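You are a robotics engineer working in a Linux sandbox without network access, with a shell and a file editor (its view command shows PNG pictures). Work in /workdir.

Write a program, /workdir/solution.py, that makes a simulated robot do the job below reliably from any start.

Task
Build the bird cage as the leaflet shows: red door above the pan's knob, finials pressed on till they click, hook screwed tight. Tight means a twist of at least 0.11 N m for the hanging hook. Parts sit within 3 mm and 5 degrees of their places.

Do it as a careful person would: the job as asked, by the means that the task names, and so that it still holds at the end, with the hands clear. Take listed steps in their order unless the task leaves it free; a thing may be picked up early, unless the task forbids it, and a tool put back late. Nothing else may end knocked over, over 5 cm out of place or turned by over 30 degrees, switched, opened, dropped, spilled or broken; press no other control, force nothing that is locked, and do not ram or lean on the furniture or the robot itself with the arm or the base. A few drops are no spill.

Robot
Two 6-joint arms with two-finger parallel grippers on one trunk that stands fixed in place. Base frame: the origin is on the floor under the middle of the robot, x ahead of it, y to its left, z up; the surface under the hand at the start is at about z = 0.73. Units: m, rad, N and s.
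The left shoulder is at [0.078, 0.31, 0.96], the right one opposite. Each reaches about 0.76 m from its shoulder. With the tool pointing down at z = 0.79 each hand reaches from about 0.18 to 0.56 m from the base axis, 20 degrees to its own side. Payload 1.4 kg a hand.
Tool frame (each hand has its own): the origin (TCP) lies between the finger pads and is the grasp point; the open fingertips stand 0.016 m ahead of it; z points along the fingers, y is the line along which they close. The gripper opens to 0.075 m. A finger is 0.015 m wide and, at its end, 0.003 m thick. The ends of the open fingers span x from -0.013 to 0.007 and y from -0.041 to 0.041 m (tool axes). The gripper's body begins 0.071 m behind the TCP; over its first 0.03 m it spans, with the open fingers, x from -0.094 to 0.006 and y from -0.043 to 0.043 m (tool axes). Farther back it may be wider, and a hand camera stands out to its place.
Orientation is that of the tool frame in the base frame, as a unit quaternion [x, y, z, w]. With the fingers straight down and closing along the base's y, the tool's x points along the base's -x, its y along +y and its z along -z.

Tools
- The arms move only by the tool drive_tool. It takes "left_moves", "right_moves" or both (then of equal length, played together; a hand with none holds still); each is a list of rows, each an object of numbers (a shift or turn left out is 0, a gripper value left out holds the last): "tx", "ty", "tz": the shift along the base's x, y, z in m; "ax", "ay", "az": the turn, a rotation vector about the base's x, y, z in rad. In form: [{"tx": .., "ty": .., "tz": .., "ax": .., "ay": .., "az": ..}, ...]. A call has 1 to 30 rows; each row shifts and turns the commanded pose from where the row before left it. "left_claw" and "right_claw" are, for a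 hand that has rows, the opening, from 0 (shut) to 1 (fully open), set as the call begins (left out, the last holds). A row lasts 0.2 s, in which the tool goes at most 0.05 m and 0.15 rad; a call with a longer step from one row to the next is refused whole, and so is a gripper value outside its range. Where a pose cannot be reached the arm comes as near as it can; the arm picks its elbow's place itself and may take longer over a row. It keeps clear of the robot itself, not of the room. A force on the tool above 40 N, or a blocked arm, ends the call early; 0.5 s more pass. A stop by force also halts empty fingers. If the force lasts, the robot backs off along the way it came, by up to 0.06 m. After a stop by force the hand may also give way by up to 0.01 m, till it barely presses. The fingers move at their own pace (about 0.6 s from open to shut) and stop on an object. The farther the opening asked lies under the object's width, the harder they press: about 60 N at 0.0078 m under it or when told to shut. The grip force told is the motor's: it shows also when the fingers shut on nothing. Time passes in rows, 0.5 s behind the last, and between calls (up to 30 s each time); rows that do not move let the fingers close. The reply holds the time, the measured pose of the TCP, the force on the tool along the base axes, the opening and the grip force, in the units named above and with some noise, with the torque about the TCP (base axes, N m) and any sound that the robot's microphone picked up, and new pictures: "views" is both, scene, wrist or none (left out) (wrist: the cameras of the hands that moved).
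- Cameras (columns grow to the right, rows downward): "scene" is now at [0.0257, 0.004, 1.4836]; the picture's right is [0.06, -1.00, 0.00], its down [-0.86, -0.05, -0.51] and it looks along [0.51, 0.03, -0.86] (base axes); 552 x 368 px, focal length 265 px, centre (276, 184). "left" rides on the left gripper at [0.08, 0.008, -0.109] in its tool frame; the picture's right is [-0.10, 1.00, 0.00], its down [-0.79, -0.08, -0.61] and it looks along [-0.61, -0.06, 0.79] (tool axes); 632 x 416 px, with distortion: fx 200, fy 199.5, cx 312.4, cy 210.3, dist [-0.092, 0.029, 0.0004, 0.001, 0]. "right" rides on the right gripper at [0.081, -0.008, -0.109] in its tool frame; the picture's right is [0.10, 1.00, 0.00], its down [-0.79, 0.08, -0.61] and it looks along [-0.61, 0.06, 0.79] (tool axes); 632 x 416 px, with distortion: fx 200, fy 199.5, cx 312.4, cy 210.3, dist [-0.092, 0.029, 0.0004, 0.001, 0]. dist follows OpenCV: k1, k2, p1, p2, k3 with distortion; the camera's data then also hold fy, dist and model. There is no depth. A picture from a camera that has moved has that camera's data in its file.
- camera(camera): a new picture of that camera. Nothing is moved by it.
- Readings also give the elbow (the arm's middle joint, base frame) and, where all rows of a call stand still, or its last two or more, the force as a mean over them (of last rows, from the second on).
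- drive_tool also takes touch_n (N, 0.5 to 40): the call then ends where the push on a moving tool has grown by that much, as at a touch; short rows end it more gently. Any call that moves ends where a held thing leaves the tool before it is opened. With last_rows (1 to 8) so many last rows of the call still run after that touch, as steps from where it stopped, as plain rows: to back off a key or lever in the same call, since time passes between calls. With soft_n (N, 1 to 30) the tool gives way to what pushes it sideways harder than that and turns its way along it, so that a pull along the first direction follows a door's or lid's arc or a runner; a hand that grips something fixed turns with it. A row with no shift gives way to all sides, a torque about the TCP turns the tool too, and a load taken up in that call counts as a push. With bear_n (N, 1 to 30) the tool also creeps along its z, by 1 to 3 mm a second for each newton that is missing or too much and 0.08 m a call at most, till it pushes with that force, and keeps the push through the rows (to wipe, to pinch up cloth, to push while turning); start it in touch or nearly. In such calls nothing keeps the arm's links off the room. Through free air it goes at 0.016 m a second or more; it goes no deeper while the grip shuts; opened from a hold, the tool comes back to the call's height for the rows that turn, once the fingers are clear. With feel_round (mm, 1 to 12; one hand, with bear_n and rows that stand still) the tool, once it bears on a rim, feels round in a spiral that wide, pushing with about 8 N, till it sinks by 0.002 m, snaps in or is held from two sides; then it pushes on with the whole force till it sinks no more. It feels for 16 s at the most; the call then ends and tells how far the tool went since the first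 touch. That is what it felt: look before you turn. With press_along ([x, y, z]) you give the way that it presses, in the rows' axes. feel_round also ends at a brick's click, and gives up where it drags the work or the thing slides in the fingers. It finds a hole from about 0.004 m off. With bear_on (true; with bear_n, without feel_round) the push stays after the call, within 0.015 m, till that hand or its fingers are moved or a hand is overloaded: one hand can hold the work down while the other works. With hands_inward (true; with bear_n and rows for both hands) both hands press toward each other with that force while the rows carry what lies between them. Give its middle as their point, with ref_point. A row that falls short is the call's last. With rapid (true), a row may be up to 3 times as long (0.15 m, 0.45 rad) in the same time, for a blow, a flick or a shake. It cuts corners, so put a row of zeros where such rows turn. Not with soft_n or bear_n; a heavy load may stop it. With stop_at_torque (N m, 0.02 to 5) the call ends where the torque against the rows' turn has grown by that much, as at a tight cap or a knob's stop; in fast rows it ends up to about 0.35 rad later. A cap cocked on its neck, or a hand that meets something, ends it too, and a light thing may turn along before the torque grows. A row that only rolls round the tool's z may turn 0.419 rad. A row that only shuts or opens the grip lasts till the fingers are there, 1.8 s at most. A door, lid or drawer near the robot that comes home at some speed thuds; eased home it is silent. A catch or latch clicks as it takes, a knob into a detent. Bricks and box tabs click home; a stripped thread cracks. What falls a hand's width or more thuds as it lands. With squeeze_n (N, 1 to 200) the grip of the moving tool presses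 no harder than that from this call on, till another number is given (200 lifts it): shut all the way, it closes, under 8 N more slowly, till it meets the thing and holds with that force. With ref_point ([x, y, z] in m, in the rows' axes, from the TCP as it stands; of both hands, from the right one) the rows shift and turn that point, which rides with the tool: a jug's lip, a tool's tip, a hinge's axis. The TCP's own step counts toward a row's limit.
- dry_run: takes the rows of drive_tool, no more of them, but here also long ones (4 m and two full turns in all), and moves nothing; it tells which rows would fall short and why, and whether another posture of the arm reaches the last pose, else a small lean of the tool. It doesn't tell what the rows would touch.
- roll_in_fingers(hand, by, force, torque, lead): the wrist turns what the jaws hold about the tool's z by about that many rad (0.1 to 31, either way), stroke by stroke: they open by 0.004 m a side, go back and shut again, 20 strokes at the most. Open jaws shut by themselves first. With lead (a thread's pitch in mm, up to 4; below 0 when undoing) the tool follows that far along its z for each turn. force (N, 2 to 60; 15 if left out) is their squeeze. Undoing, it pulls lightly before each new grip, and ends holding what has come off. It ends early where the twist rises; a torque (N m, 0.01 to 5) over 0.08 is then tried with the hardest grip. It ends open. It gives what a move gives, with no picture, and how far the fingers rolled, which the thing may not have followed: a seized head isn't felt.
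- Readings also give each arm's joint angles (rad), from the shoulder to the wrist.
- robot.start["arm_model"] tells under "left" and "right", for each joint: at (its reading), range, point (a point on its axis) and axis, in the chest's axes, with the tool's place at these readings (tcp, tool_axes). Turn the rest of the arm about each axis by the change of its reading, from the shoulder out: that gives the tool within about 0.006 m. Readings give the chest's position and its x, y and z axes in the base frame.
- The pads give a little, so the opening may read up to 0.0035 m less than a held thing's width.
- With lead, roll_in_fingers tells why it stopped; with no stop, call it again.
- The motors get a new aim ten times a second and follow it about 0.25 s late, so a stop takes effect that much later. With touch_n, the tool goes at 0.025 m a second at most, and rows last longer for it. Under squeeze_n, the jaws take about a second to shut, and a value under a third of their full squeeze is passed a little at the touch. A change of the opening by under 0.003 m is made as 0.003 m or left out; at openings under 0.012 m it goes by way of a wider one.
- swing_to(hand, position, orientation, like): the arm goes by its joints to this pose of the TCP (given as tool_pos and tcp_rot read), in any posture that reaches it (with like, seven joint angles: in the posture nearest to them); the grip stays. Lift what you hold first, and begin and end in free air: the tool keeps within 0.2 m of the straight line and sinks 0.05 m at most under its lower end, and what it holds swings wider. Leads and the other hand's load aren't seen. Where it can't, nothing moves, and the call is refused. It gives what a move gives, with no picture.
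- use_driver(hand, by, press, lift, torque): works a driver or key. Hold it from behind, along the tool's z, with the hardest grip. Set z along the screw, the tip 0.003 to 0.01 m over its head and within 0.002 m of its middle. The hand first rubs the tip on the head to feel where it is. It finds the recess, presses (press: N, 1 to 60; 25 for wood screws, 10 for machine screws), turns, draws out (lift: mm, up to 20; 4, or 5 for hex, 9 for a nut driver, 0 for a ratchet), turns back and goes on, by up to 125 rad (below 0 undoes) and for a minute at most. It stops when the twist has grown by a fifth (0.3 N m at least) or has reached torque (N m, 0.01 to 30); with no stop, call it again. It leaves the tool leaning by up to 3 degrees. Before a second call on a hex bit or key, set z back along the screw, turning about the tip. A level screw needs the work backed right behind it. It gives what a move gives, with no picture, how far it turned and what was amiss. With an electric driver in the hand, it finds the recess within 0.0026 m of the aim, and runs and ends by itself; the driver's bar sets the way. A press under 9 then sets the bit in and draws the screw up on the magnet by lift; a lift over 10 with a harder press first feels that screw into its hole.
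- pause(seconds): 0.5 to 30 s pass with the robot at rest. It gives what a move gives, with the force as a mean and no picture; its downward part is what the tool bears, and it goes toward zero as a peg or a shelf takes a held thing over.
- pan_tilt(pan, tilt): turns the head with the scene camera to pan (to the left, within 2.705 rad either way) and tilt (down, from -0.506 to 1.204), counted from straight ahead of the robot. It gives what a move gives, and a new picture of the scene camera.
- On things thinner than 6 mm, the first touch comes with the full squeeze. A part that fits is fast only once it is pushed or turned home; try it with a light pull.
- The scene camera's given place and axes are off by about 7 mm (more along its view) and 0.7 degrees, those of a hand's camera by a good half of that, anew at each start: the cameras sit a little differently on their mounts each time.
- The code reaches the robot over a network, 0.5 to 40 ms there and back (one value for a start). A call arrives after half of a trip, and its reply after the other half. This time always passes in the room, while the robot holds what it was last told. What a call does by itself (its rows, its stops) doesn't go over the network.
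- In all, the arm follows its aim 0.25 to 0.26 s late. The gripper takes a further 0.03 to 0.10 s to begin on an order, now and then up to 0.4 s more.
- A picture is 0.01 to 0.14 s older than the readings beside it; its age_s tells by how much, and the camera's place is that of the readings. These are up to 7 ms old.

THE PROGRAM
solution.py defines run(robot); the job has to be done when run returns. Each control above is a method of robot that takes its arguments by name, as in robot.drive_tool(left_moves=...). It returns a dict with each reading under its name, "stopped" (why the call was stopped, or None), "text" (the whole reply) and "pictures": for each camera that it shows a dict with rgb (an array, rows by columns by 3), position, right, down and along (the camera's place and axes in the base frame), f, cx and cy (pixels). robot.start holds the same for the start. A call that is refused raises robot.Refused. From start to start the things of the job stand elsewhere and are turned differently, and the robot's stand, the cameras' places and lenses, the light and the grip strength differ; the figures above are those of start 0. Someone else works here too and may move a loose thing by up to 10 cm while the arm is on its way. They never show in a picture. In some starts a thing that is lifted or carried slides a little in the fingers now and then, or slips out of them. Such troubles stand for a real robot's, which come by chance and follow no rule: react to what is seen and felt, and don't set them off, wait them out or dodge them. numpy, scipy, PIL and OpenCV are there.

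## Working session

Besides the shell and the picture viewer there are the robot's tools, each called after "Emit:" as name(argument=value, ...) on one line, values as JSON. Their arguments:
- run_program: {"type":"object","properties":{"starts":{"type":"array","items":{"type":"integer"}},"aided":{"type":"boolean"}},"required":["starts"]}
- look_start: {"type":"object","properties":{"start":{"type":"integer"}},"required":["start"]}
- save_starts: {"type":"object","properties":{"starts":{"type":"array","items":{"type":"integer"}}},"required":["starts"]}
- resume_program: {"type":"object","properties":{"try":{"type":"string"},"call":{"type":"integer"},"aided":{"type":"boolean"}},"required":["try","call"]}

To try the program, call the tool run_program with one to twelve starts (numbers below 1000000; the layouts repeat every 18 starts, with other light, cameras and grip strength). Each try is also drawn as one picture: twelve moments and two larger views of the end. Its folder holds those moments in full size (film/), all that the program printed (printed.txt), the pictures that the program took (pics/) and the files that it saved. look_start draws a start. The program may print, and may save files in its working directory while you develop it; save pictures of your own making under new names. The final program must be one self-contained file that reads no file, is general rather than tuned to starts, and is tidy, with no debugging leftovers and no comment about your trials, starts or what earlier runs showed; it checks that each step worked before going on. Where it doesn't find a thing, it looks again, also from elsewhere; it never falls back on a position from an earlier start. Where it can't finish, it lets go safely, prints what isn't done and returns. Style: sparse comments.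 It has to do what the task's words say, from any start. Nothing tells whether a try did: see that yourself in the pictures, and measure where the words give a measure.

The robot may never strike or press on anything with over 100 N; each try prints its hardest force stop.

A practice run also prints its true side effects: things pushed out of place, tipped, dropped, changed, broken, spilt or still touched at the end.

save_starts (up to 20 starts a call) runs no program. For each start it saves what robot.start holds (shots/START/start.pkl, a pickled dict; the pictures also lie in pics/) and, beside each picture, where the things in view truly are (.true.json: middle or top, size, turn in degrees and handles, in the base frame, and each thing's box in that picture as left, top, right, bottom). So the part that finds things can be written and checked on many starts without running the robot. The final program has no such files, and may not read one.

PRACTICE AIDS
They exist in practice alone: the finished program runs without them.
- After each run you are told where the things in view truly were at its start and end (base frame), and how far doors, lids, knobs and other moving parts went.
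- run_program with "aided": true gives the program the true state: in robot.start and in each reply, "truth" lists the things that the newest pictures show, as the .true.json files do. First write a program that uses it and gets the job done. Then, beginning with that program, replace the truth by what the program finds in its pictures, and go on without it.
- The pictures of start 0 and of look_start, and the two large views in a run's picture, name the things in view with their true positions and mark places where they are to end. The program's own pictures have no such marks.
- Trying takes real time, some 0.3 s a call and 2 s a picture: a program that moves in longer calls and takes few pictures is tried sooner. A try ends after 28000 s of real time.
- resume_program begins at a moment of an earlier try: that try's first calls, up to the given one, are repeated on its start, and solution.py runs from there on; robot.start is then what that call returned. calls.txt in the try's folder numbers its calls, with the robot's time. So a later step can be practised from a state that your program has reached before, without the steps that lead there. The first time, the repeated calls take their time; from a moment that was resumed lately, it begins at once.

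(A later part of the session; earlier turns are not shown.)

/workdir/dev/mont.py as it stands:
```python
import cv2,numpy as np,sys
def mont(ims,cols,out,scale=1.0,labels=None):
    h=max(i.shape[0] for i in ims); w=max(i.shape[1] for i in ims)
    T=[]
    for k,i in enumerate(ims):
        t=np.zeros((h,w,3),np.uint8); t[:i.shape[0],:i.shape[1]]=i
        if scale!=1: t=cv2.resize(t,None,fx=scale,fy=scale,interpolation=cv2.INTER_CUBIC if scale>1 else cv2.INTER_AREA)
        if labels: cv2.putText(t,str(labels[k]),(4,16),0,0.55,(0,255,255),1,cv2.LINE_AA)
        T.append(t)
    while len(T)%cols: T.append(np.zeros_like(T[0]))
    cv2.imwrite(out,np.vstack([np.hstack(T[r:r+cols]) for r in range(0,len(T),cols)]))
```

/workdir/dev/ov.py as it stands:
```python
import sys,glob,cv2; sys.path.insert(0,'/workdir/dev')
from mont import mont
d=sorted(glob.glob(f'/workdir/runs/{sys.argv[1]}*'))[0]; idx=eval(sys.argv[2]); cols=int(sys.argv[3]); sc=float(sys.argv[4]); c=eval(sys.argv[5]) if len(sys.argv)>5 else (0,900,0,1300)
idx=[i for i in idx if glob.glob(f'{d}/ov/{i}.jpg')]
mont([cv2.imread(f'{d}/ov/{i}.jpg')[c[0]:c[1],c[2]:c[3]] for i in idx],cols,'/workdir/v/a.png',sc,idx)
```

Emit:
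run_program(starts=[18,19,20,21], aided=true)

```text
start 18: the program ran to its end; ended at 1121 s after 684 calls; force stops 0; side effects: none; picture: runs/022_start18/film.png
truly, at the start (base frame, m): cage base middle [0.592, 0.08, 0.753], turned -90.0 degrees; sliding pan middle [0.409, 0.091, 0.739], turned 1.0 degrees; floor grate middle [0.368, -0.203, 0.739], turned 93.0 degrees; feed cup middle [0.374, -0.381, 0.745], turned 128.0 degrees; feed cup middle [0.521, -0.424, 0.745], turned 93.0 degrees; grooved post middle [0.401, 0.41, 0.832], turned -84.0 degrees; grooved post middle [0.406, 0.358, 0.832], turned -84.0 degrees; grooved post middle [0.411, 0.307, 0.832], turned -84.0 degrees; grooved post middle [0.417, 0.255, 0.832], turned -84.0 degrees; door panel middle [0.584, 0.517, 0.807], turned 16.0 degrees; plain long panel middle [0.599, 0.467, 0.807], turned 16.0 degrees; short panel middle [0.612, 0.423, 0.807], turned 16.0 degrees; short panel middle [0.626, 0.373, 0.807], turned 16.0 degrees; perch middle [0.564, 0.288, 0.751], turned -81.0 degrees; perch middle [0.57, 0.248, 0.751], turned -81.0 degrees; cage roof middle [0.554, -0.162, 0.759], turned -84.0 degrees
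truly, at the end (base frame, m): cage base middle [0.407, 0.044, 0.753], turned -82.0 degrees; sliding pan middle [0.371, 0.039, 0.747], turned -81.0 degrees; floor grate middle [0.406, 0.043, 0.776], turned -82.0 degrees; grooved post middle [0.325, 0.124, 0.84], turned 98.0 degrees; grooved post middle [0.35, -0.055, 0.84], turned 98.0 degrees; grooved post middle [0.489, -0.035, 0.84], turned -172.0 degrees; door panel middle [0.337, 0.035, 0.845], turned -82.0 degrees; plain long panel middle [0.476, 0.054, 0.845], turned -82.0 degrees; short panel middle [0.418, -0.039, 0.845], turned 8.0 degrees; short panel middle [0.396, 0.128, 0.845], turned -172.0 degrees; perch middle [0.434, 0.049, 0.867], turned -172.0 degrees; cage roof middle [0.407, 0.044, 0.945], turned -82.0 degrees; finial middle [0.489, -0.035, 0.94], turned -82.0 degrees; finial middle [0.463, 0.143, 0.94], turned -37.0 degrees; finial middle [0.35, -0.055, 0.94], turned -51.0 degrees; finial middle [0.325, 0.124, 0.94], turned -36.0 degrees
pt(step); job.k=k+1; checkpoint(job,f'step {k} done')
             ~~~~~~~~~~~^^^^^^
  File "/workdir/dev/core.py", line 2510, in attempt
    return step()
  File "/workdir/dev/core.py", line 2491, in inspect
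    self.push_pan()
    ~~~~~~~~~~~~~^^
  File "/workdir/dev/core.py", line 2196, in push_pan
    raise Trouble("no hand reaches the pan's knob")
core.Trouble: no hand reaches the pan's knob

start 19: the program ran to its end; ended at 1106 s after 675 calls; force stops 0; side effects: none; picture: runs/022_start19/film.png
truly, at the start (base frame, m): cage base middle [0.492, 0.08, 0.753], turned -90.0 degrees; sliding pan middle [0.31, 0.075, 0.739], turned 4.0 degrees; floor grate middle [0.284, -0.114, 0.739], turned -95.0 degrees; feed cup middle [0.34, -0.237, 0.745], turned 9.0 degrees; feed cup middle [0.261, -0.246, 0.745], turned -140.0 degrees; grooved post middle [0.273, 0.413, 0.832], turned -85.0 degrees; grooved post middle [0.277, 0.361, 0.832], turned -85.0 degrees; grooved post middle [0.282, 0.309, 0.832], turned -85.0 degrees; grooved post middle [0.287, 0.257, 0.832], turned -85.0 degrees; door panel middle [0.449, 0.514, 0.807], turned 29.0 degrees; plain long panel middle [0.474, 0.468, 0.807], turned 29.0 degrees; short panel middle [0.496, 0.428, 0.807], turned 29.0 degrees; short panel middle [0.521, 0.382, 0.807], turned 29.0 degrees; perch middle [0.428, 0.266, 0.751], turned -80.0 degrees; perch middle [0.435, 0.226, 0.751], turned -80.0 degrees; cage roof middle [0.494, -0.159, 0.759], turned -86.0 degrees
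truly, at the end (base frame, m): cage base middle [0.377, 0.052, 0.753], turned -75.0 degrees; sliding pan middle [0.348, 0.044, 0.747], turned -74.0 degrees; floor grate middle [0.377, 0.051, 0.776], turned -75.0 degrees; grooved post middle [0.286, 0.121, 0.84], turned 105.0 degrees; grooved post middle [0.332, -0.053, 0.84], turned 105.0 degrees; grooved post middle [0.467, -0.018, 0.84], turned -165.0 degrees; door panel middle [0.309, 0.034, 0.845], turned -75.0 degrees; plain long panel middle [0.444, 0.07, 0.845], turned -76.0 degrees; short panel middle [0.398, -0.03, 0.845], turned 15.0 degrees; short panel middle [0.356, 0.133, 0.845], turned -165.0 degrees; perch middle [0.403, 0.06, 0.867], turned -166.0 degrees; cage roof middle [0.377, 0.051, 0.945], turned -76.0 degrees; finial middle [0.286, 0.121, 0.94], turned 30.0 degrees; finial middle [0.332, -0.054, 0.94], turned -30.0 degrees; finial middle [0.421, 0.157, 0.94], turned 15.0 degrees; finial middle [0.467, -0.018, 0.94], turned -30.0 degrees
pt(step); job.k=k+1; checkpoint(job,f'step {k} done')
             ~~~~~~~~~~~^^^^^^
  File "/workdir/dev/core.py", line 2510, in attempt
    return step()
  File "/workdir/dev/core.py", line 2491, in inspect
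    self.push_pan()
    ~~~~~~~~~~~~~^^
  File "/workdir/dev/core.py", line 2196, in push_pan
    raise Trouble("no hand reaches the pan's knob")
core.Trouble: no hand reaches the pan's knob

start 20: the program ran to its end; ended at 1289 s after 800 calls; force stops 0; side effects: none; picture: runs/022_start20/film.png
truly, at the start (base frame, m): cage base middle [0.596, 0.061, 0.753], turned 178.0 degrees; sliding pan middle [0.371, 0.069, 0.739], turned -1.0 degrees; floor grate middle [0.374, -0.135, 0.739], turned -97.0 degrees; feed cup middle [0.306, -0.292, 0.745], turned 28.0 degrees; feed cup middle [0.507, -0.474, 0.745], turned -28.0 degrees; grooved post middle [0.367, 0.469, 0.832], turned -102.0 degrees; grooved post middle [0.357, 0.418, 0.832], turned -102.0 degrees; grooved post middle [0.346, 0.368, 0.832], turned -102.0 degrees; grooved post middle [0.335, 0.317, 0.832], turned -102.0 degrees; door panel middle [0.553, 0.481, 0.807], turned -15.0 degrees; plain long panel middle [0.539, 0.431, 0.807], turned -15.0 degrees; short panel middle [0.527, 0.387, 0.807], turned -15.0 degrees; short panel middle [0.514, 0.336, 0.807], turned -15.0 degrees; perch middle [0.552, 0.234, 0.751], turned -103.0 degrees; perch middle [0.543, 0.195, 0.751], turned -103.0 degrees; cage roof middle [0.549, -0.209, 0.759], turned -92.0 degrees
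truly, at the end (base frame, m): cage base middle [0.387, 0.02, 0.753], turned -81.0 degrees; sliding pan middle [0.349, 0.015, 0.747], turned -80.0 degrees; floor grate middle [0.387, 0.02, 0.776], turned -81.0 degrees; feed cup middle [0.38, 0.06, 0.79], turned 81.0 degrees; grooved post middle [0.303, 0.098, 0.84], turned 99.0 degrees; grooved post middle [0.331, -0.079, 0.84], turned 99.0 degrees; grooved post middle [0.442, 0.12, 0.84], turned 99.0 degrees; grooved post middle [0.47, -0.058, 0.84], turned 99.0 degrees; door panel middle [0.317, 0.01, 0.845], turned -81.0 degrees; plain long panel middle [0.456, 0.031, 0.845], turned -82.0 degrees; short panel middle [0.399, -0.063, 0.845], turned 9.0 degrees; short panel middle [0.373, 0.103, 0.845], turned -171.0 degrees; perch middle [0.358, 0.013, 0.867], turned -171.0 degrees; perch middle [0.414, 0.022, 0.867], turned -172.0 degrees; cage roof middle [0.387, 0.02, 0.945], turned -82.0 degrees; finial middle [0.47, -0.058, 0.94], turned -66.0 degrees
pt(step); job.k=k+1; checkpoint(job,f'step {k} done')
             ~~~~~~~~~~~^^^^^^
  File "/workdir/dev/core.py", line 2510, in attempt
    return step()
  File "/workdir/dev/core.py", line 2491, in inspect
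    self.push_pan()
    ~~~~~~~~~~~~~^^
  File "/workdir/dev/core.py", line 2196, in push_pan
    raise Trouble("no hand reaches the pan's knob")
core.Trouble: no hand reaches the pan's knob

start 21: the program ran to its end; ended at 924 s after 571 calls; force stops 0; side effects: cage finial2 is still touched; picture: runs/022_start21/film.png
truly, at the start (base frame, m): cage base middle [0.492, 0.08, 0.753], turned -90.0 degrees; sliding pan middle [0.311, 0.083, 0.739], turned 1.0 degrees; floor grate middle [0.272, -0.113, 0.739], turned 87.0 degrees; feed cup middle [0.332, -0.255, 0.745], turned -8.0 degrees; feed cup middle [0.305, -0.41, 0.745], turned 2.0 degrees; grooved post middle [0.319, 0.533, 0.832], turned -101.0 degrees; grooved post middle [0.309, 0.482, 0.832], turned -101.0 degrees; grooved post middle [0.3, 0.431, 0.832], turned -101.0 degrees; grooved post middle [0.29, 0.38, 0.832], turned -101.0 degrees; door panel middle [0.48, 0.533, 0.807], turned 13.0 degrees; plain long panel middle [0.492, 0.483, 0.807], turned 13.0 degrees; short panel middle [0.502, 0.438, 0.807], turned 13.0 degrees; short panel middle [0.514, 0.387, 0.807], turned 13.0 degrees; perch middle [0.58, 0.284, 0.751], turned -112.0 degrees; perch middle [0.565, 0.247, 0.751], turned -112.0 degrees; cage roof middle [0.487, -0.171, 0.759], turned -88.0 degrees
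truly, at the end (base frame, m): cage base middle [0.368, 0.041, 0.753], turned -75.0 degrees; sliding pan middle [0.339, 0.035, 0.747], turned -74.0 degrees; floor grate middle [0.367, 0.04, 0.776], turned -75.0 degrees; feed cup middle [0.357, 0.079, 0.79], turned 6.0 degrees; feed cup middle [0.377, 0.001, 0.79], turned 107.0 degrees; grooved post middle [0.276, 0.109, 0.84], turned 105.0 degrees; grooved post middle [0.324, -0.064, 0.841], turned 106.0 degrees; grooved post middle [0.411, 0.147, 0.841], turned 105.0 degrees; grooved post middle [0.459, -0.027, 0.84], turned 105.0 degrees; door panel middle [0.3, 0.023, 0.845], turned -74.0 degrees; plain long panel middle [0.435, 0.06, 0.845], turned -75.0 degrees; short panel middle [0.389, -0.04, 0.846], turned 16.0 degrees; short panel middle [0.345, 0.122, 0.845], turned -165.0 degrees; cage roof middle [0.368, 0.041, 0.946], turned -74.0 degrees; finial middle [0.459, -0.027, 0.94], turned -14.0 degrees; finial middle [0.411, 0.147, 0.94], turned -89.0 degrees
File "solution.py", line 13, in run
    job.k=k; job.attempt(step); job.k=k+1; checkpoint(job,f'step {k} done')
             ~~~~~~~~~~~^^^^^^
  File "/workdir/dev/core.py", line 2509, in attempt
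    self.recover()
    ~~~~~~~~~~~~^^
  File "/workdir/dev/core.py", line 1949, in recover
    raise Trouble(f'the {thing.kind.name} is nowhere to be seen')
core.Trouble: the finial is nowhere to be seen
```

```bash
cd /workdir && for s in 18 19 20 21; do echo "=== $s"; grep "TROUBLE\|pan off\|nose\|last pan\|sure\|work pose\|fell back\|find again\|pressed\|thread\|tight\|step 2[0-9]" runs/022_start$s/trace.txt | cut -c1-150; done
```

```text
=== 18
[13] sure [('base', 180)] 82.1809031226619
[25] nose [-74.8 -97.7   1.4  73.2 -98.3   1.4]
[27] nose [-75.4 -94.1   1.2  72.6 -94.1   1.2]
[29] nose [-75.2 -90.    3.3  72.8 -89.6   2.9]
[31] nose [-73.3 -87.4   2.3  74.7 -87.    2.3]
[33] pan off [ 0.7  1.   1.7  0.  -0.4 -0.1] lag -1.0 0.8292709035415213
[35] pan off [ 0.5  0.5  1.  -0.1 -0.4 -0.2] lag -0.5 0.8514527415375842
[37] pan off [ 1.   0.7  0.7 -0.1 -0.3 -0.2] lag -0.6 0.8232424577766794
[39] pan off [ 0.5  0.2  0.7 -0.1 -0.2 -0.2] lag -0.4 0.8515925947537238
[49] pan off [-0.  -0.2 -0.1 -0.1  0.   0.2] [0.7 0.6 0.3 0.2 0.2 0.3]
[49] sure [('short panel', 0), ('short panel', 0)] 30.128218463670237
[51] sure [('short panel', 0), ('short panel', 0)] 199.6449500268177
[51] work pose [   400.      40.     726.5 277500. ] 0.29 0.29 -2.15
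[73] work pose [   400.      40.     728.3 277500. ] 0.29 0.29 0.3
[357] sure [('plain panel', 0)] 95.15976833057826
[458]   pressed 12 True [ 1.6 -0.1  0.1  0.3  0.6  0.2]
[483]   pressed 16 True [ 1.1  2.7  1.1  0.7  0.7 -0.4]
[508]   pressed 16 True [ 0.4 -0.3  0.1 -0.3 -0.   0.1]
[512] == checkpoint step 20 done real 937
[532]   pressed 12 True [-1.4  1.1 -0.2 -0.7 -0.  -0.5]
[536] == checkpoint step 21 done real 983
[552] thread [ 0.2  1.8 53.7]
[667] drive_tool l 29 {'stop_at_torque': 0.11} t 1100.1 F [-0.2, 0.9, -0.3] w 25.0 stopped in row 3 (left hand): the torque grew by the amount asked; 
[682] tight [ 0.  -0.  47.2] 0.27
[683] == checkpoint step 22 done real 1543
[684] last pan [ -0.  -11.7  -1.   -0.2   0.1   1.3] 0.0
[684] TROUBLE no hand reaches the pan's knob
[684] last pan [ -0.  -11.7  -1.   -0.2   0.1   1.3] 0.0
[684] TROUBLE no hand reaches the pan's knob
[684] last pan [ -0.  -11.7  -1.   -0.2   0.1   1.3] 0.0
[684] TROUBLE no hand reaches the pan's knob
[684] last pan [ -0.  -11.7  -1.   -0.2   0.1   1.3] 0.0
[684] TROUBLE no hand reaches the pan's knob
=== 19
[13] sure [('base', 0)] 93.03507275119932
[25] nose [-73.4 -98.6  -0.3  74.6 -98.8  -0.4]
[27] nose [-75.1 -96.   -0.3  72.9 -95.8  -0.4]
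[29] nose [-73.2 -88.8   1.   74.8 -89.6   1.4]
[31] nose [-72.9 -85.5   2.4  75.1 -86.3   2.8]
[33] pan off [-0.9  0.6  2.4 -0.1 -0.1  0.3] lag -0.7 0.8571321008263857
[35] pan off [ 0.2  0.5  2.5 -0.2  0.   0.3] lag -0.5 0.8806303470193775
[37] pan off [-0.8 -0.3  0.6 -0.   0.1  0.3] lag 0.2 0.8919585068013492
[39] pan off [-1.7 -0.5  1.4 -0.2  0.2  0.4] lag 0.3 0.8736546127430244
[49] pan off [-0.7 -0.3 -0.1 -0.1  0.   0.2] [0.5 0.5 0.3 0.2 0.2 0.2]
[49] sure [('short panel', 0), ('short panel', 0)] 75.51460047368312
[49] work pose [   440.      60.     727.9 277500. ] 0.01 0.32 -2.09
[59] work pose [   380.      50.     728.9 285000. ] 0.32 0.32 -2.09
[77] work pose [   380.      50.     729.1 285000. ] 0.32 0.32 0.34
[350] sure [('plain panel', 0)] 44.086752333562686
[452]   pressed 16 True [ 0.4 -0.1  0.9  0.2 -0.  -0.5]
[476]   pressed 12 True [ 2.1  3.7  0.4  0.6 -0.3 -0.3]
[501]   pressed 16 True [ 0.6 -0.8  0.9 -0.3 -0.2  0.1]
[505] == checkpoint step 20 done real 934
[525]   pressed 12 True [-1.4  0.3  1.  -0.2 -0.5 -0.1]
[529] == checkpoint step 21 done real 975
[545] thread [ 0.3 -0.3 53.1]
[654] drive_tool l 29 {'stop_at_torque': 0.11} t 1079.6 F [0.2, -0.5, 0.5] w 25.3 stopped in row 28 (left hand): the torque grew by the amount asked; 
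[673] tight [ 0.  -0.  47.3] 0.26
[674] == checkpoint step 22 done real 1544
[675] last pan [-0.6 -5.7 -0.9 -0.1  0.1  1.1] 2.73181379381169e-05
[675] TROUBLE no hand reaches the pan's knob
[675] last pan [-0.6 -5.7 -0.9 -0.1  0.1  1.1] 2.73181379381169e-05
[675] TROUBLE no hand reaches the pan's knob
[675] last pan [-0.6 -5.7 -0.9 -0.1  0.1  1.1] 2.73181379381169e-05
[675] TROUBLE no hand reaches the pan's knob
[675] last pan [-0.6 -5.7 -0.9 -0.1  0.1  1.1] 2.73181379381169e-05
[675] TROUBLE no hand reaches the pan's knob
=== 20
[13] sure [('base', 180)] 13.718879749097596
[15] sure [('base', 180)] 41.36806127744535
[53] nose [-74.2 -98.8   1.6  73.8 -99.1   1.2]
[55] nose [-73.7 -93.3   2.1  74.3 -93.    1.8]
[57] nose [-72.9 -89.8   1.8  75.1 -89.8   1.8]
[59] nose [-75.2 -88.1   1.3  72.8 -87.7   1.1]
[61] pan off [ 1.   0.6  2.   0.2 -0.1 -0. ] lag -0.4 0.7709969506068043
[63] pan off [0.9 0.1 0.3 0.1 0.1 0. ] lag -0.2 0.8467573302541551
[65] pan off [ 0.8  1.1  1.   0.3 -0.5  0.1] lag -0.7 0.8234454000817641
[67] pan off [ 0.   1.1  0.7  0.3 -0.3  0.1] lag -0.6 0.8088530976356184
[77] pan off [-0.2 -2.  -0.1 -0.   0.   0.8] [0.7 0.7 0.3 0.2 0.2 0.3]
[77] TROUBLE the pan is not home
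[84] pan off [-0.1 -1.  -0.1 -0.1  0.   0.4] [0.7 0.7 0.3 0.2 0.2 0.4]
[84] sure [('short panel', 0), ('short panel', 0)] 45.8327272975024
[84] work pose [   400.     70.    728. 285000.] 0.15 0.29 -2.17
[94] work pose [   390.      10.     729.3 277500. ] 0.29 0.29 -2.17
[104] TROUBLE the base slipped out
[106] find again base scene 0.86 [574.9  30.1 730. ]
[106] sure [('short panel', 0), ('short panel', 0)] 45.8327272975024
[106] work pose [   390.     10.    730. 277500.] 0.33 0.33 -2.12
[128] work pose [   390.      10.     730.4 277500. ] 0.33 0.33 0.33
[428] sure [('plain panel', 0)] 21.2904791322768
[430] sure [('plain panel', 0)] 56.816541949836505
[537]   pressed 12 True [ 0.5  0.6  0.5  0.6 -0.2 -0.2]
[561]   pressed 12 True [ 0.8 -0.1  0.7 -0.1 -0.5 -0.2]
[585]   pressed 12 True [ 0.5 -1.1  1.3 -0.2 -0.3 -0.1]
[589] == checkpoint step 20 done real 1072
[610]   pressed 16 True [ 0.8 -1.2  1.1 -0.2  0.  -0.1]
[614] == checkpoint step 21 done real 1118
[630] thread [ 0.1  0.5 53.3]
[780] drive_tool r 29 {'stop_at_torque': 0.11} t 1267.1 F [-0.5, 0.4, -0.3] w 25.5 stopped in row 11 (right hand): the torque grew by the amount asked
[798] tight [ 0.1  0.  47.2] 0.33
[799] == checkpoint step 22 done real 1824
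[800] last pan [ -1.4 -14.   -1.   -0.2   0.1   0.6] 0.0
[800] TROUBLE no hand reaches the pan's knob
[800] last pan [ -1.4 -14.   -1.   -0.2   0.1   0.6] 0.0
[800] TROUBLE no hand reaches the pan's knob
[800] last pan [ -1.4 -14.   -1.   -0.2   0.1   0.6] 0.0
[800] TROUBLE no hand reaches the pan's knob
[800] last pan [ -1.4 -14.   -1.   -0.2   0.1   0.6] 0.0
[800] TROUBLE no hand reaches the pan's knob
=== 21
[13] sure [('base', 0)] 67.98103626268585
[25] nose [-73.3 -97.    2.1  74.7 -96.8   2.5]
[27] nose [-74.5 -94.6   1.   73.5 -94.3   0.4]
[29] nose [-72.6 -89.1   1.1  75.4 -89.9   2. ]
[31] nose [-73.5 -87.2   2.2  74.5 -87.3   2.4]
[33] pan off [0.9 0.3 2.9 0.2 0.3 0.1] lag -0.2 0.8242131282602767
[35] pan off [0.7 0.1 2.5 0.2 0.4 0.2] lag -0.0 0.8476251713831083
[37] pan off [ 0.8 -0.3  1.1 -0.   0.   0.3] lag 0.2 0.8537244240252387
[39] pan off [ 0.6  0.1  0.9  0.   0.2 -0.1] lag -0.2 0.8541486960506267
[49] pan off [-0.3 -0.4 -0.1 -0.1  0.   0.1] [0.5 0.5 0.3 0.2 0.2 0.2]
[49] sure [('short panel', 0), ('short panel', 0)] 29.422756710735143
[51] sure [('short panel', 0), ('short panel', 0)] 51.22032273874834
[51] work pose [   420.      60.     728.9 285000. ] 0.21 0.35 -2.09
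[61] work pose [   370.      40.     729.2 285000. ] 0.35 0.35 -2.09
[81] work pose [   370.      40.     729.3 285000. ] 0.35 0.35 0.33
[260] drive_tool l 7  t 414.6 F [0.1, -0.2, -0.9] w 0.0 stopped in row 7 (left hand): the held thing left the tool; the commanded pose is now the meas
[260] TROUBLE the short panel slipped out
[262] fell back? scene 0.84 [16.5 -0.1  0.   0.3  0.   0.1]
[378] sure [('plain panel', 0)] 0.31478219583459577
[380] sure [('plain panel', 0)] 46.867514238296565
[449] drive_tool r 20  t 711.8 F [-0.8, 0.1, -1.0] w 0.0 heard: thud stopped in row 6 (right hand): the held thing left the tool; the commanded pose i
[449] TROUBLE the roof slipped out
[451] find again roof scene 0.92 [ 510.9 -176.   723.4]
[493]   pressed 16 True [ 1.3  0.7  1.   0.2 -0.2  0.5]
[518]   pressed 16 True [-0.3  1.6  0.2 -0.   0.2 -0.2]
[531] drive_tool r 14  t 824.3 F [-0.6, -0.3, -0.7] w 0.0 heard: thud stopped in row 10 (right hand): the held thing left the tool; the commanded pose
[531] TROUBLE the finial slipped out
[533] fell back? scene 0.0 [0. 0. 0. 0. 0. 0.]
[533] find again finial scene 0.0 None
[535] fell back? right 0.0 [0. 0. 0. 0. 0. 0.]
[535] find again finial right 0.0 None
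[538] fell back? left 0.0 [0. 0. 0. 0. 0. 0.]
[538] find again finial left 0.31 [ 328.  -107.4  725.9]
[541] fell back? right 0.0 [0. 0. 0. 0. 0. 0.]
[541] find again finial right 0.0 None
[544] fell back? left 0.0 [0. 0. 0. 0. 0. 0.]
[544] find again finial left 0.39 [ 412.9 -254.7  724.8]
[545] TROUBLE the finial is nowhere to be seen
[546] fell back? scene 0.0 [0. 0. 0. 0. 0. 0.]
[546] find again finial scene 0.0 None
[548] fell back? right 0.0 [0. 0. 0. 0. 0. 0.]
[548] find again finial right 0.25 [ 324.8 -109.9  725.9]
[551] fell back? left 0.0 [0. 0. 0. 0. 0. 0.]
[551] find again finial left 0.0 None
[554] fell back? right 0.0 [0. 0. 0. 0. 0. 0.]
[554] find again finial right 0.22 [ 335.7 -170.5  725.8]
[557] fell back? left 0.0 [0. 0. 0. 0. 0. 0.]
[557] find again finial left 0.4 [ 411.6 -254.7  724.7]
[558] TROUBLE the finial is nowhere to be seen
[559] fell back? scene 0.0 [0. 0. 0. 0. 0. 0.]
[559] find again finial scene 0.0 None
[561] fell back? right 0.0 [0. 0. 0. 0. 0. 0.]
[561] find again finial right 0.0 None
[564] fell back? left 0.0 [0. 0. 0. 0. 0. 0.]
[564] find again finial left 0.0 None
[567] fell back? right 0.0 [0. 0. 0. 0. 0. 0.]
[567] find again finial right 0.24 [ 334.8 -162.8  725.8]
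[570] fell back? left 0.0 [0. 0. 0. 0. 0. 0.]
[570] find again finial left 0.42 [ 415.4 -255.7  724.7]
[571] TROUBLE the finial is nowhere to be seen
```

View /workdir/runs/022_start18/film.png

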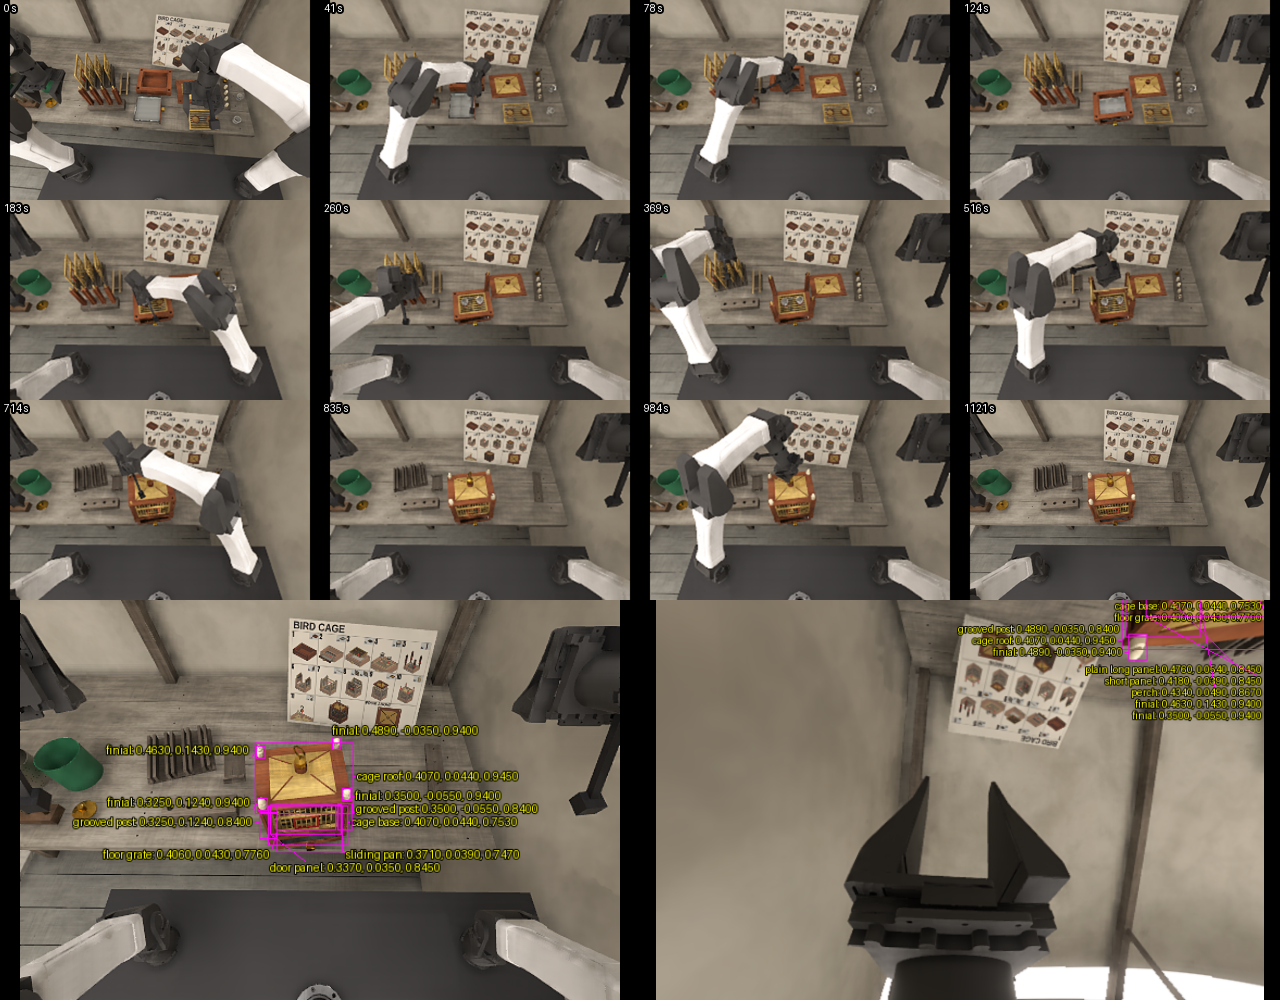

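```bash
cd /workdir && grep "^\[\(25[6-9]\|260\|44[3-9]\|45[0-1]\|52[4-9]\|53[0-3]\)\]" runs/022_start21/trace.txt | cut -c1-200; python3 dev/ov.py 022_start21 "[530,533,535,538]" 2 0.7
```

```text
[256] drive_tool l 4  t 410.1 F [-1.2, -0.3, -0.4] w 24.2
[257] see left inn 1.2 0.18 short panel:0.89/167 [-0.  0. -0. -0.  0.  0.]
[258] drive_tool l 6  t 412.0 F [-0.7, 0.1, 0.4] w 24.2
[259] drive_tool l 1 {'squeeze_n': 200, 'left_claw': 0.0} t 412.9 F [0.6, 0.0, 1.0] w 5.0
[260] drive_tool l 7  t 414.6 F [0.1, -0.2, -0.9] w 0.0 stopped in row 7 (left hand): the held thing left the tool; the commanded pose is now the measured one
[260] TROUBLE the short panel slipped out
[260] == checkpoint trouble real 484
[443] drive_tool r 3  t 700.5 F [0.0, -0.4, 0.1] w 44.2
[444] see right inn 1.4 0.25 roof:0.93/344 [ 0.  -0.1 -0.   0.   0.  -0. ]
[445] drive_tool r 5  t 702.4 F [-0.4, 0.6, 0.3] w 44.2
[446] drive_tool r 1 {'squeeze_n': 200, 'right_claw': 0.0} t 703.8 F [-0.7, -0.8, 1.3] w 27.0
[447] drive_tool r 7  t 705.7 F [-0.4, -0.2, -2.3] w 27.0
[448] see right inn 0.2 0.05 roof:0.89/348 [ 0.7 -0.4  0.1 -0.2 -0.2 -0.1]
[449] drive_tool r 20  t 711.8 F [-0.8, 0.1, -1.0] w 0.0 heard: thud stopped in row 6 (right hand): the held thing left the tool; the commanded pose is now the measured one
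[449] TROUBLE the roof slipped out
[449] == checkpoint trouble real 871
[450] drive_tool r 13  t 714.9 F [-0.1, 0.2, 0.5] w 0.0
[451] pan_tilt r 0 {'pan': 0.0, 'tilt': 1.05} t 715.9 F [0.1, -0.5, 0.5] w 0.0
[451] see scene inn 1.4 0.09
[451] find again roof scene 0.92 [ 510.9 -176.   723.4]
[451] see scene inn 0.6 0.04
[451] fit roof right 0.24 tilt 30 [ 0.  0. 42.] -30.00000000000003
[524] see right inn 1.1 0.37 strip:0.34/64 [-0.1 -0.1 -0.  -0.  -0.  -0. ] finial:0.98/29 [0. 0. 0. 0. 0. 0.]
[524] expect finial 29 0.98
[525] drive_tool r 4  t 817.2 F [0.1, -0.4, 0.0] w 31.8
[526] see right inn 0.5 0.13 finial:0.97/34 [ 0.  0.  0.  0. -0. -0.]
[527] drive_tool r 5  t 818.9 F [-0.4, 0.1, 0.6] w 31.8
[528] drive_tool r 1 {'squeeze_n': 200, 'right_claw': 0.0} t 819.8 F [0.0, -0.3, 1.8] w 16.3
[529] drive_tool r 6  t 821.5 F [0.0, 0.0, -0.3] w 16.3
[530] see right inn 0.3 0.12 finial:0.77/32 [-0.  -0.  -0.1  0.   0.   0.1]
[531] drive_tool r 14  t 824.3 F [-0.6, -0.3, -0.7] w 0.0 heard: thud stopped in row 10 (right hand): the held thing left the tool; the commanded pose is now the measured one
[531] TROUBLE the finial slipped out
[531] == checkpoint trouble real 1018
[532] drive_tool r 14  t 827.8 F [-0.1, -0.5, 0.5] w 0.0 heard: thud, thud
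[533] pan_tilt r 0 {'pan': 0.0, 'tilt': 1.05} t 828.8 F [0.3, 1.1, 0.7] w 0.0
[533] see scene inn 0.5 0.03
[533] fell back? scene 0.0 [0. 0. 0. 0. 0. 0.]
[533] find again finial scene 0.0 None
```

View /workdir/v/a.png

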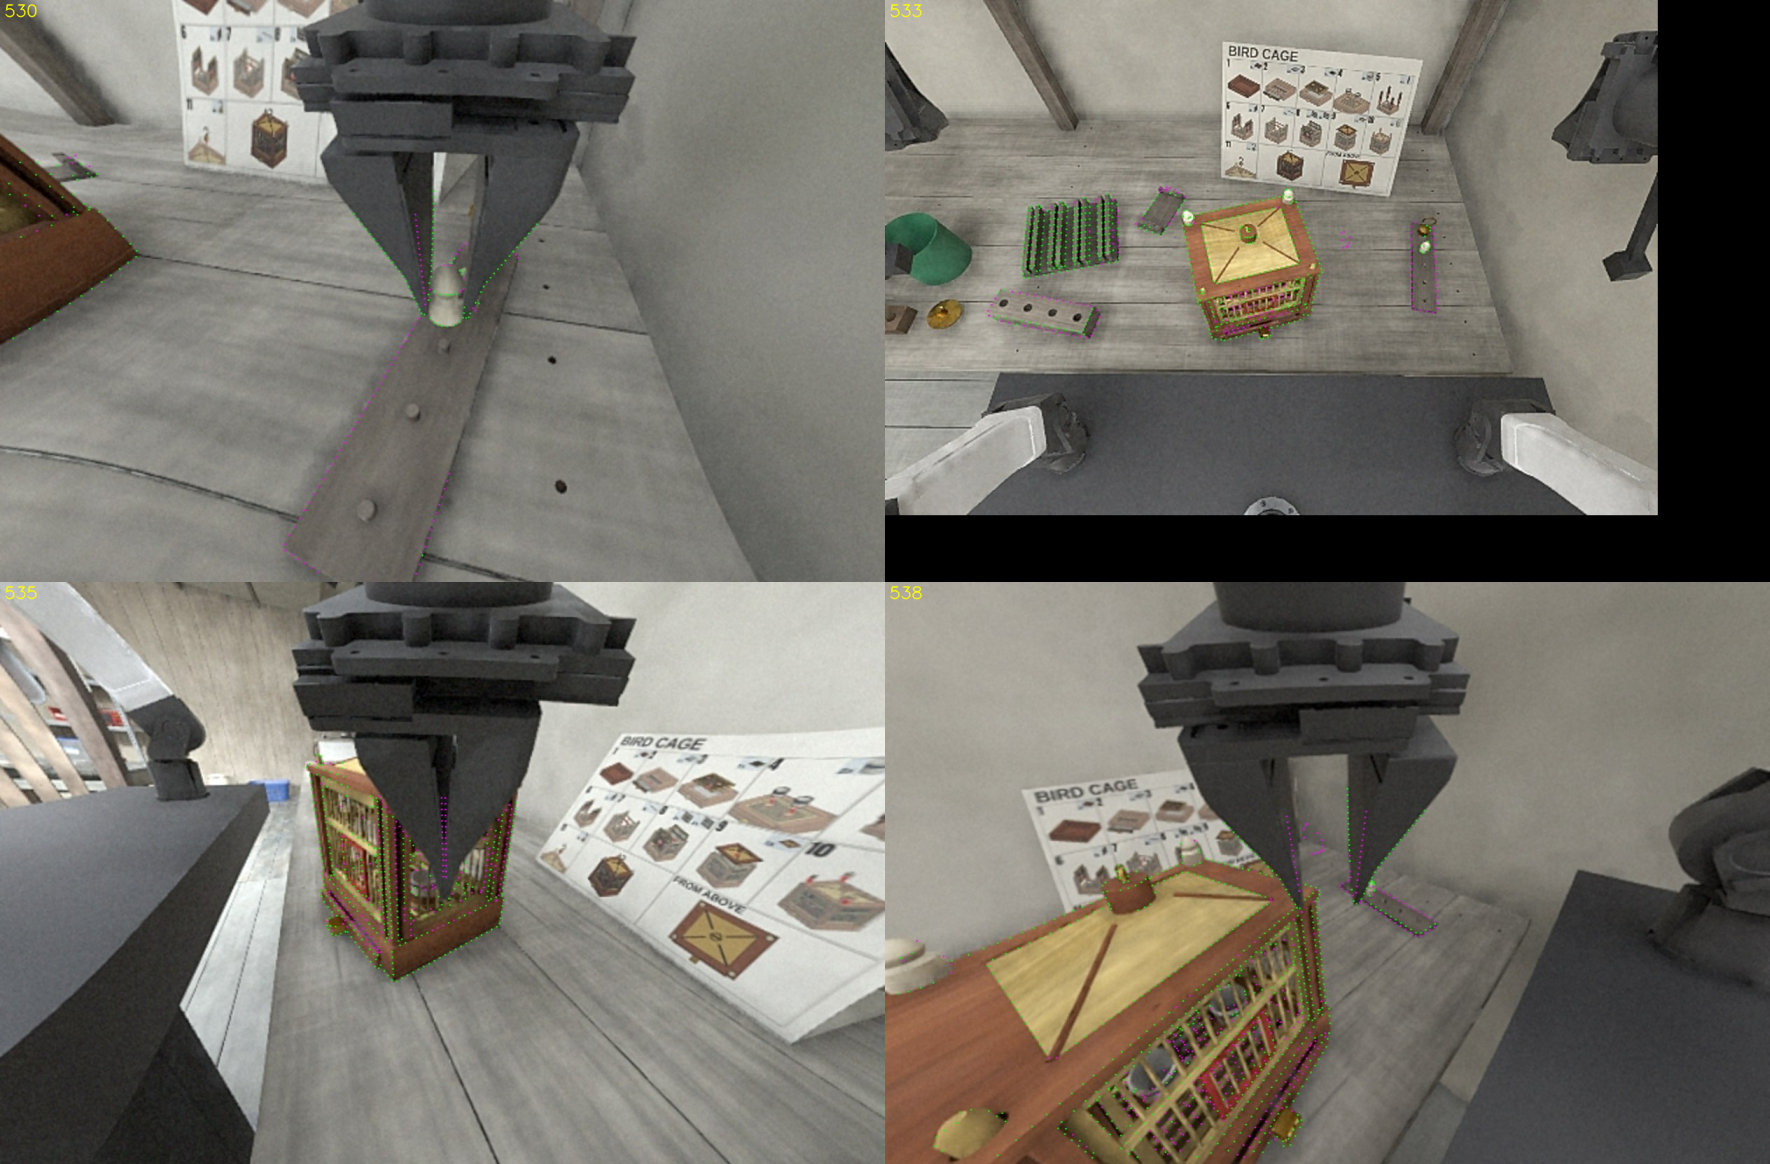

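```bash
cd /workdir; ls; wc -l src/*.py; cat dev/cfg.txt; cat solution.py
```

```text
dev
pics
runs
shots
solution.py
src
start0
v
   182 src/a_geo.py
   188 src/b_parts.py
   238 src/c_view.py
    88 src/d_arm.py
   275 src/e_world.py
   135 src/f_find.py
   174 src/g_plan.py
   144 src/h_hand.py
   122 src/i_grip.py
   403 src/j_work.py
   592 src/k_job.py
  2541 total
dict()
import sys
sys.path.insert(0,'/workdir/dev')
from harness import *
CFG=eval(open('/workdir/dev/cfg.txt').read())
def run(robot):
    job=begin(robot,CFG.get('resume'))
    try:
        if CFG.get('exp'):
            exec(open('/workdir/dev/exp.py').read(),globals()); return experiment(job)
        for k,(name,step) in enumerate(job.steps()):
            if k<getattr(job,'k',0): continue
            if k>=CFG.get('stop',99): break
            job.k=k; job.attempt(step); job.k=k+1; checkpoint(job,f'step {k} done')
    except Exception:
        log(traceback.format_exc()); print(traceback.format_exc()[-400:])
```

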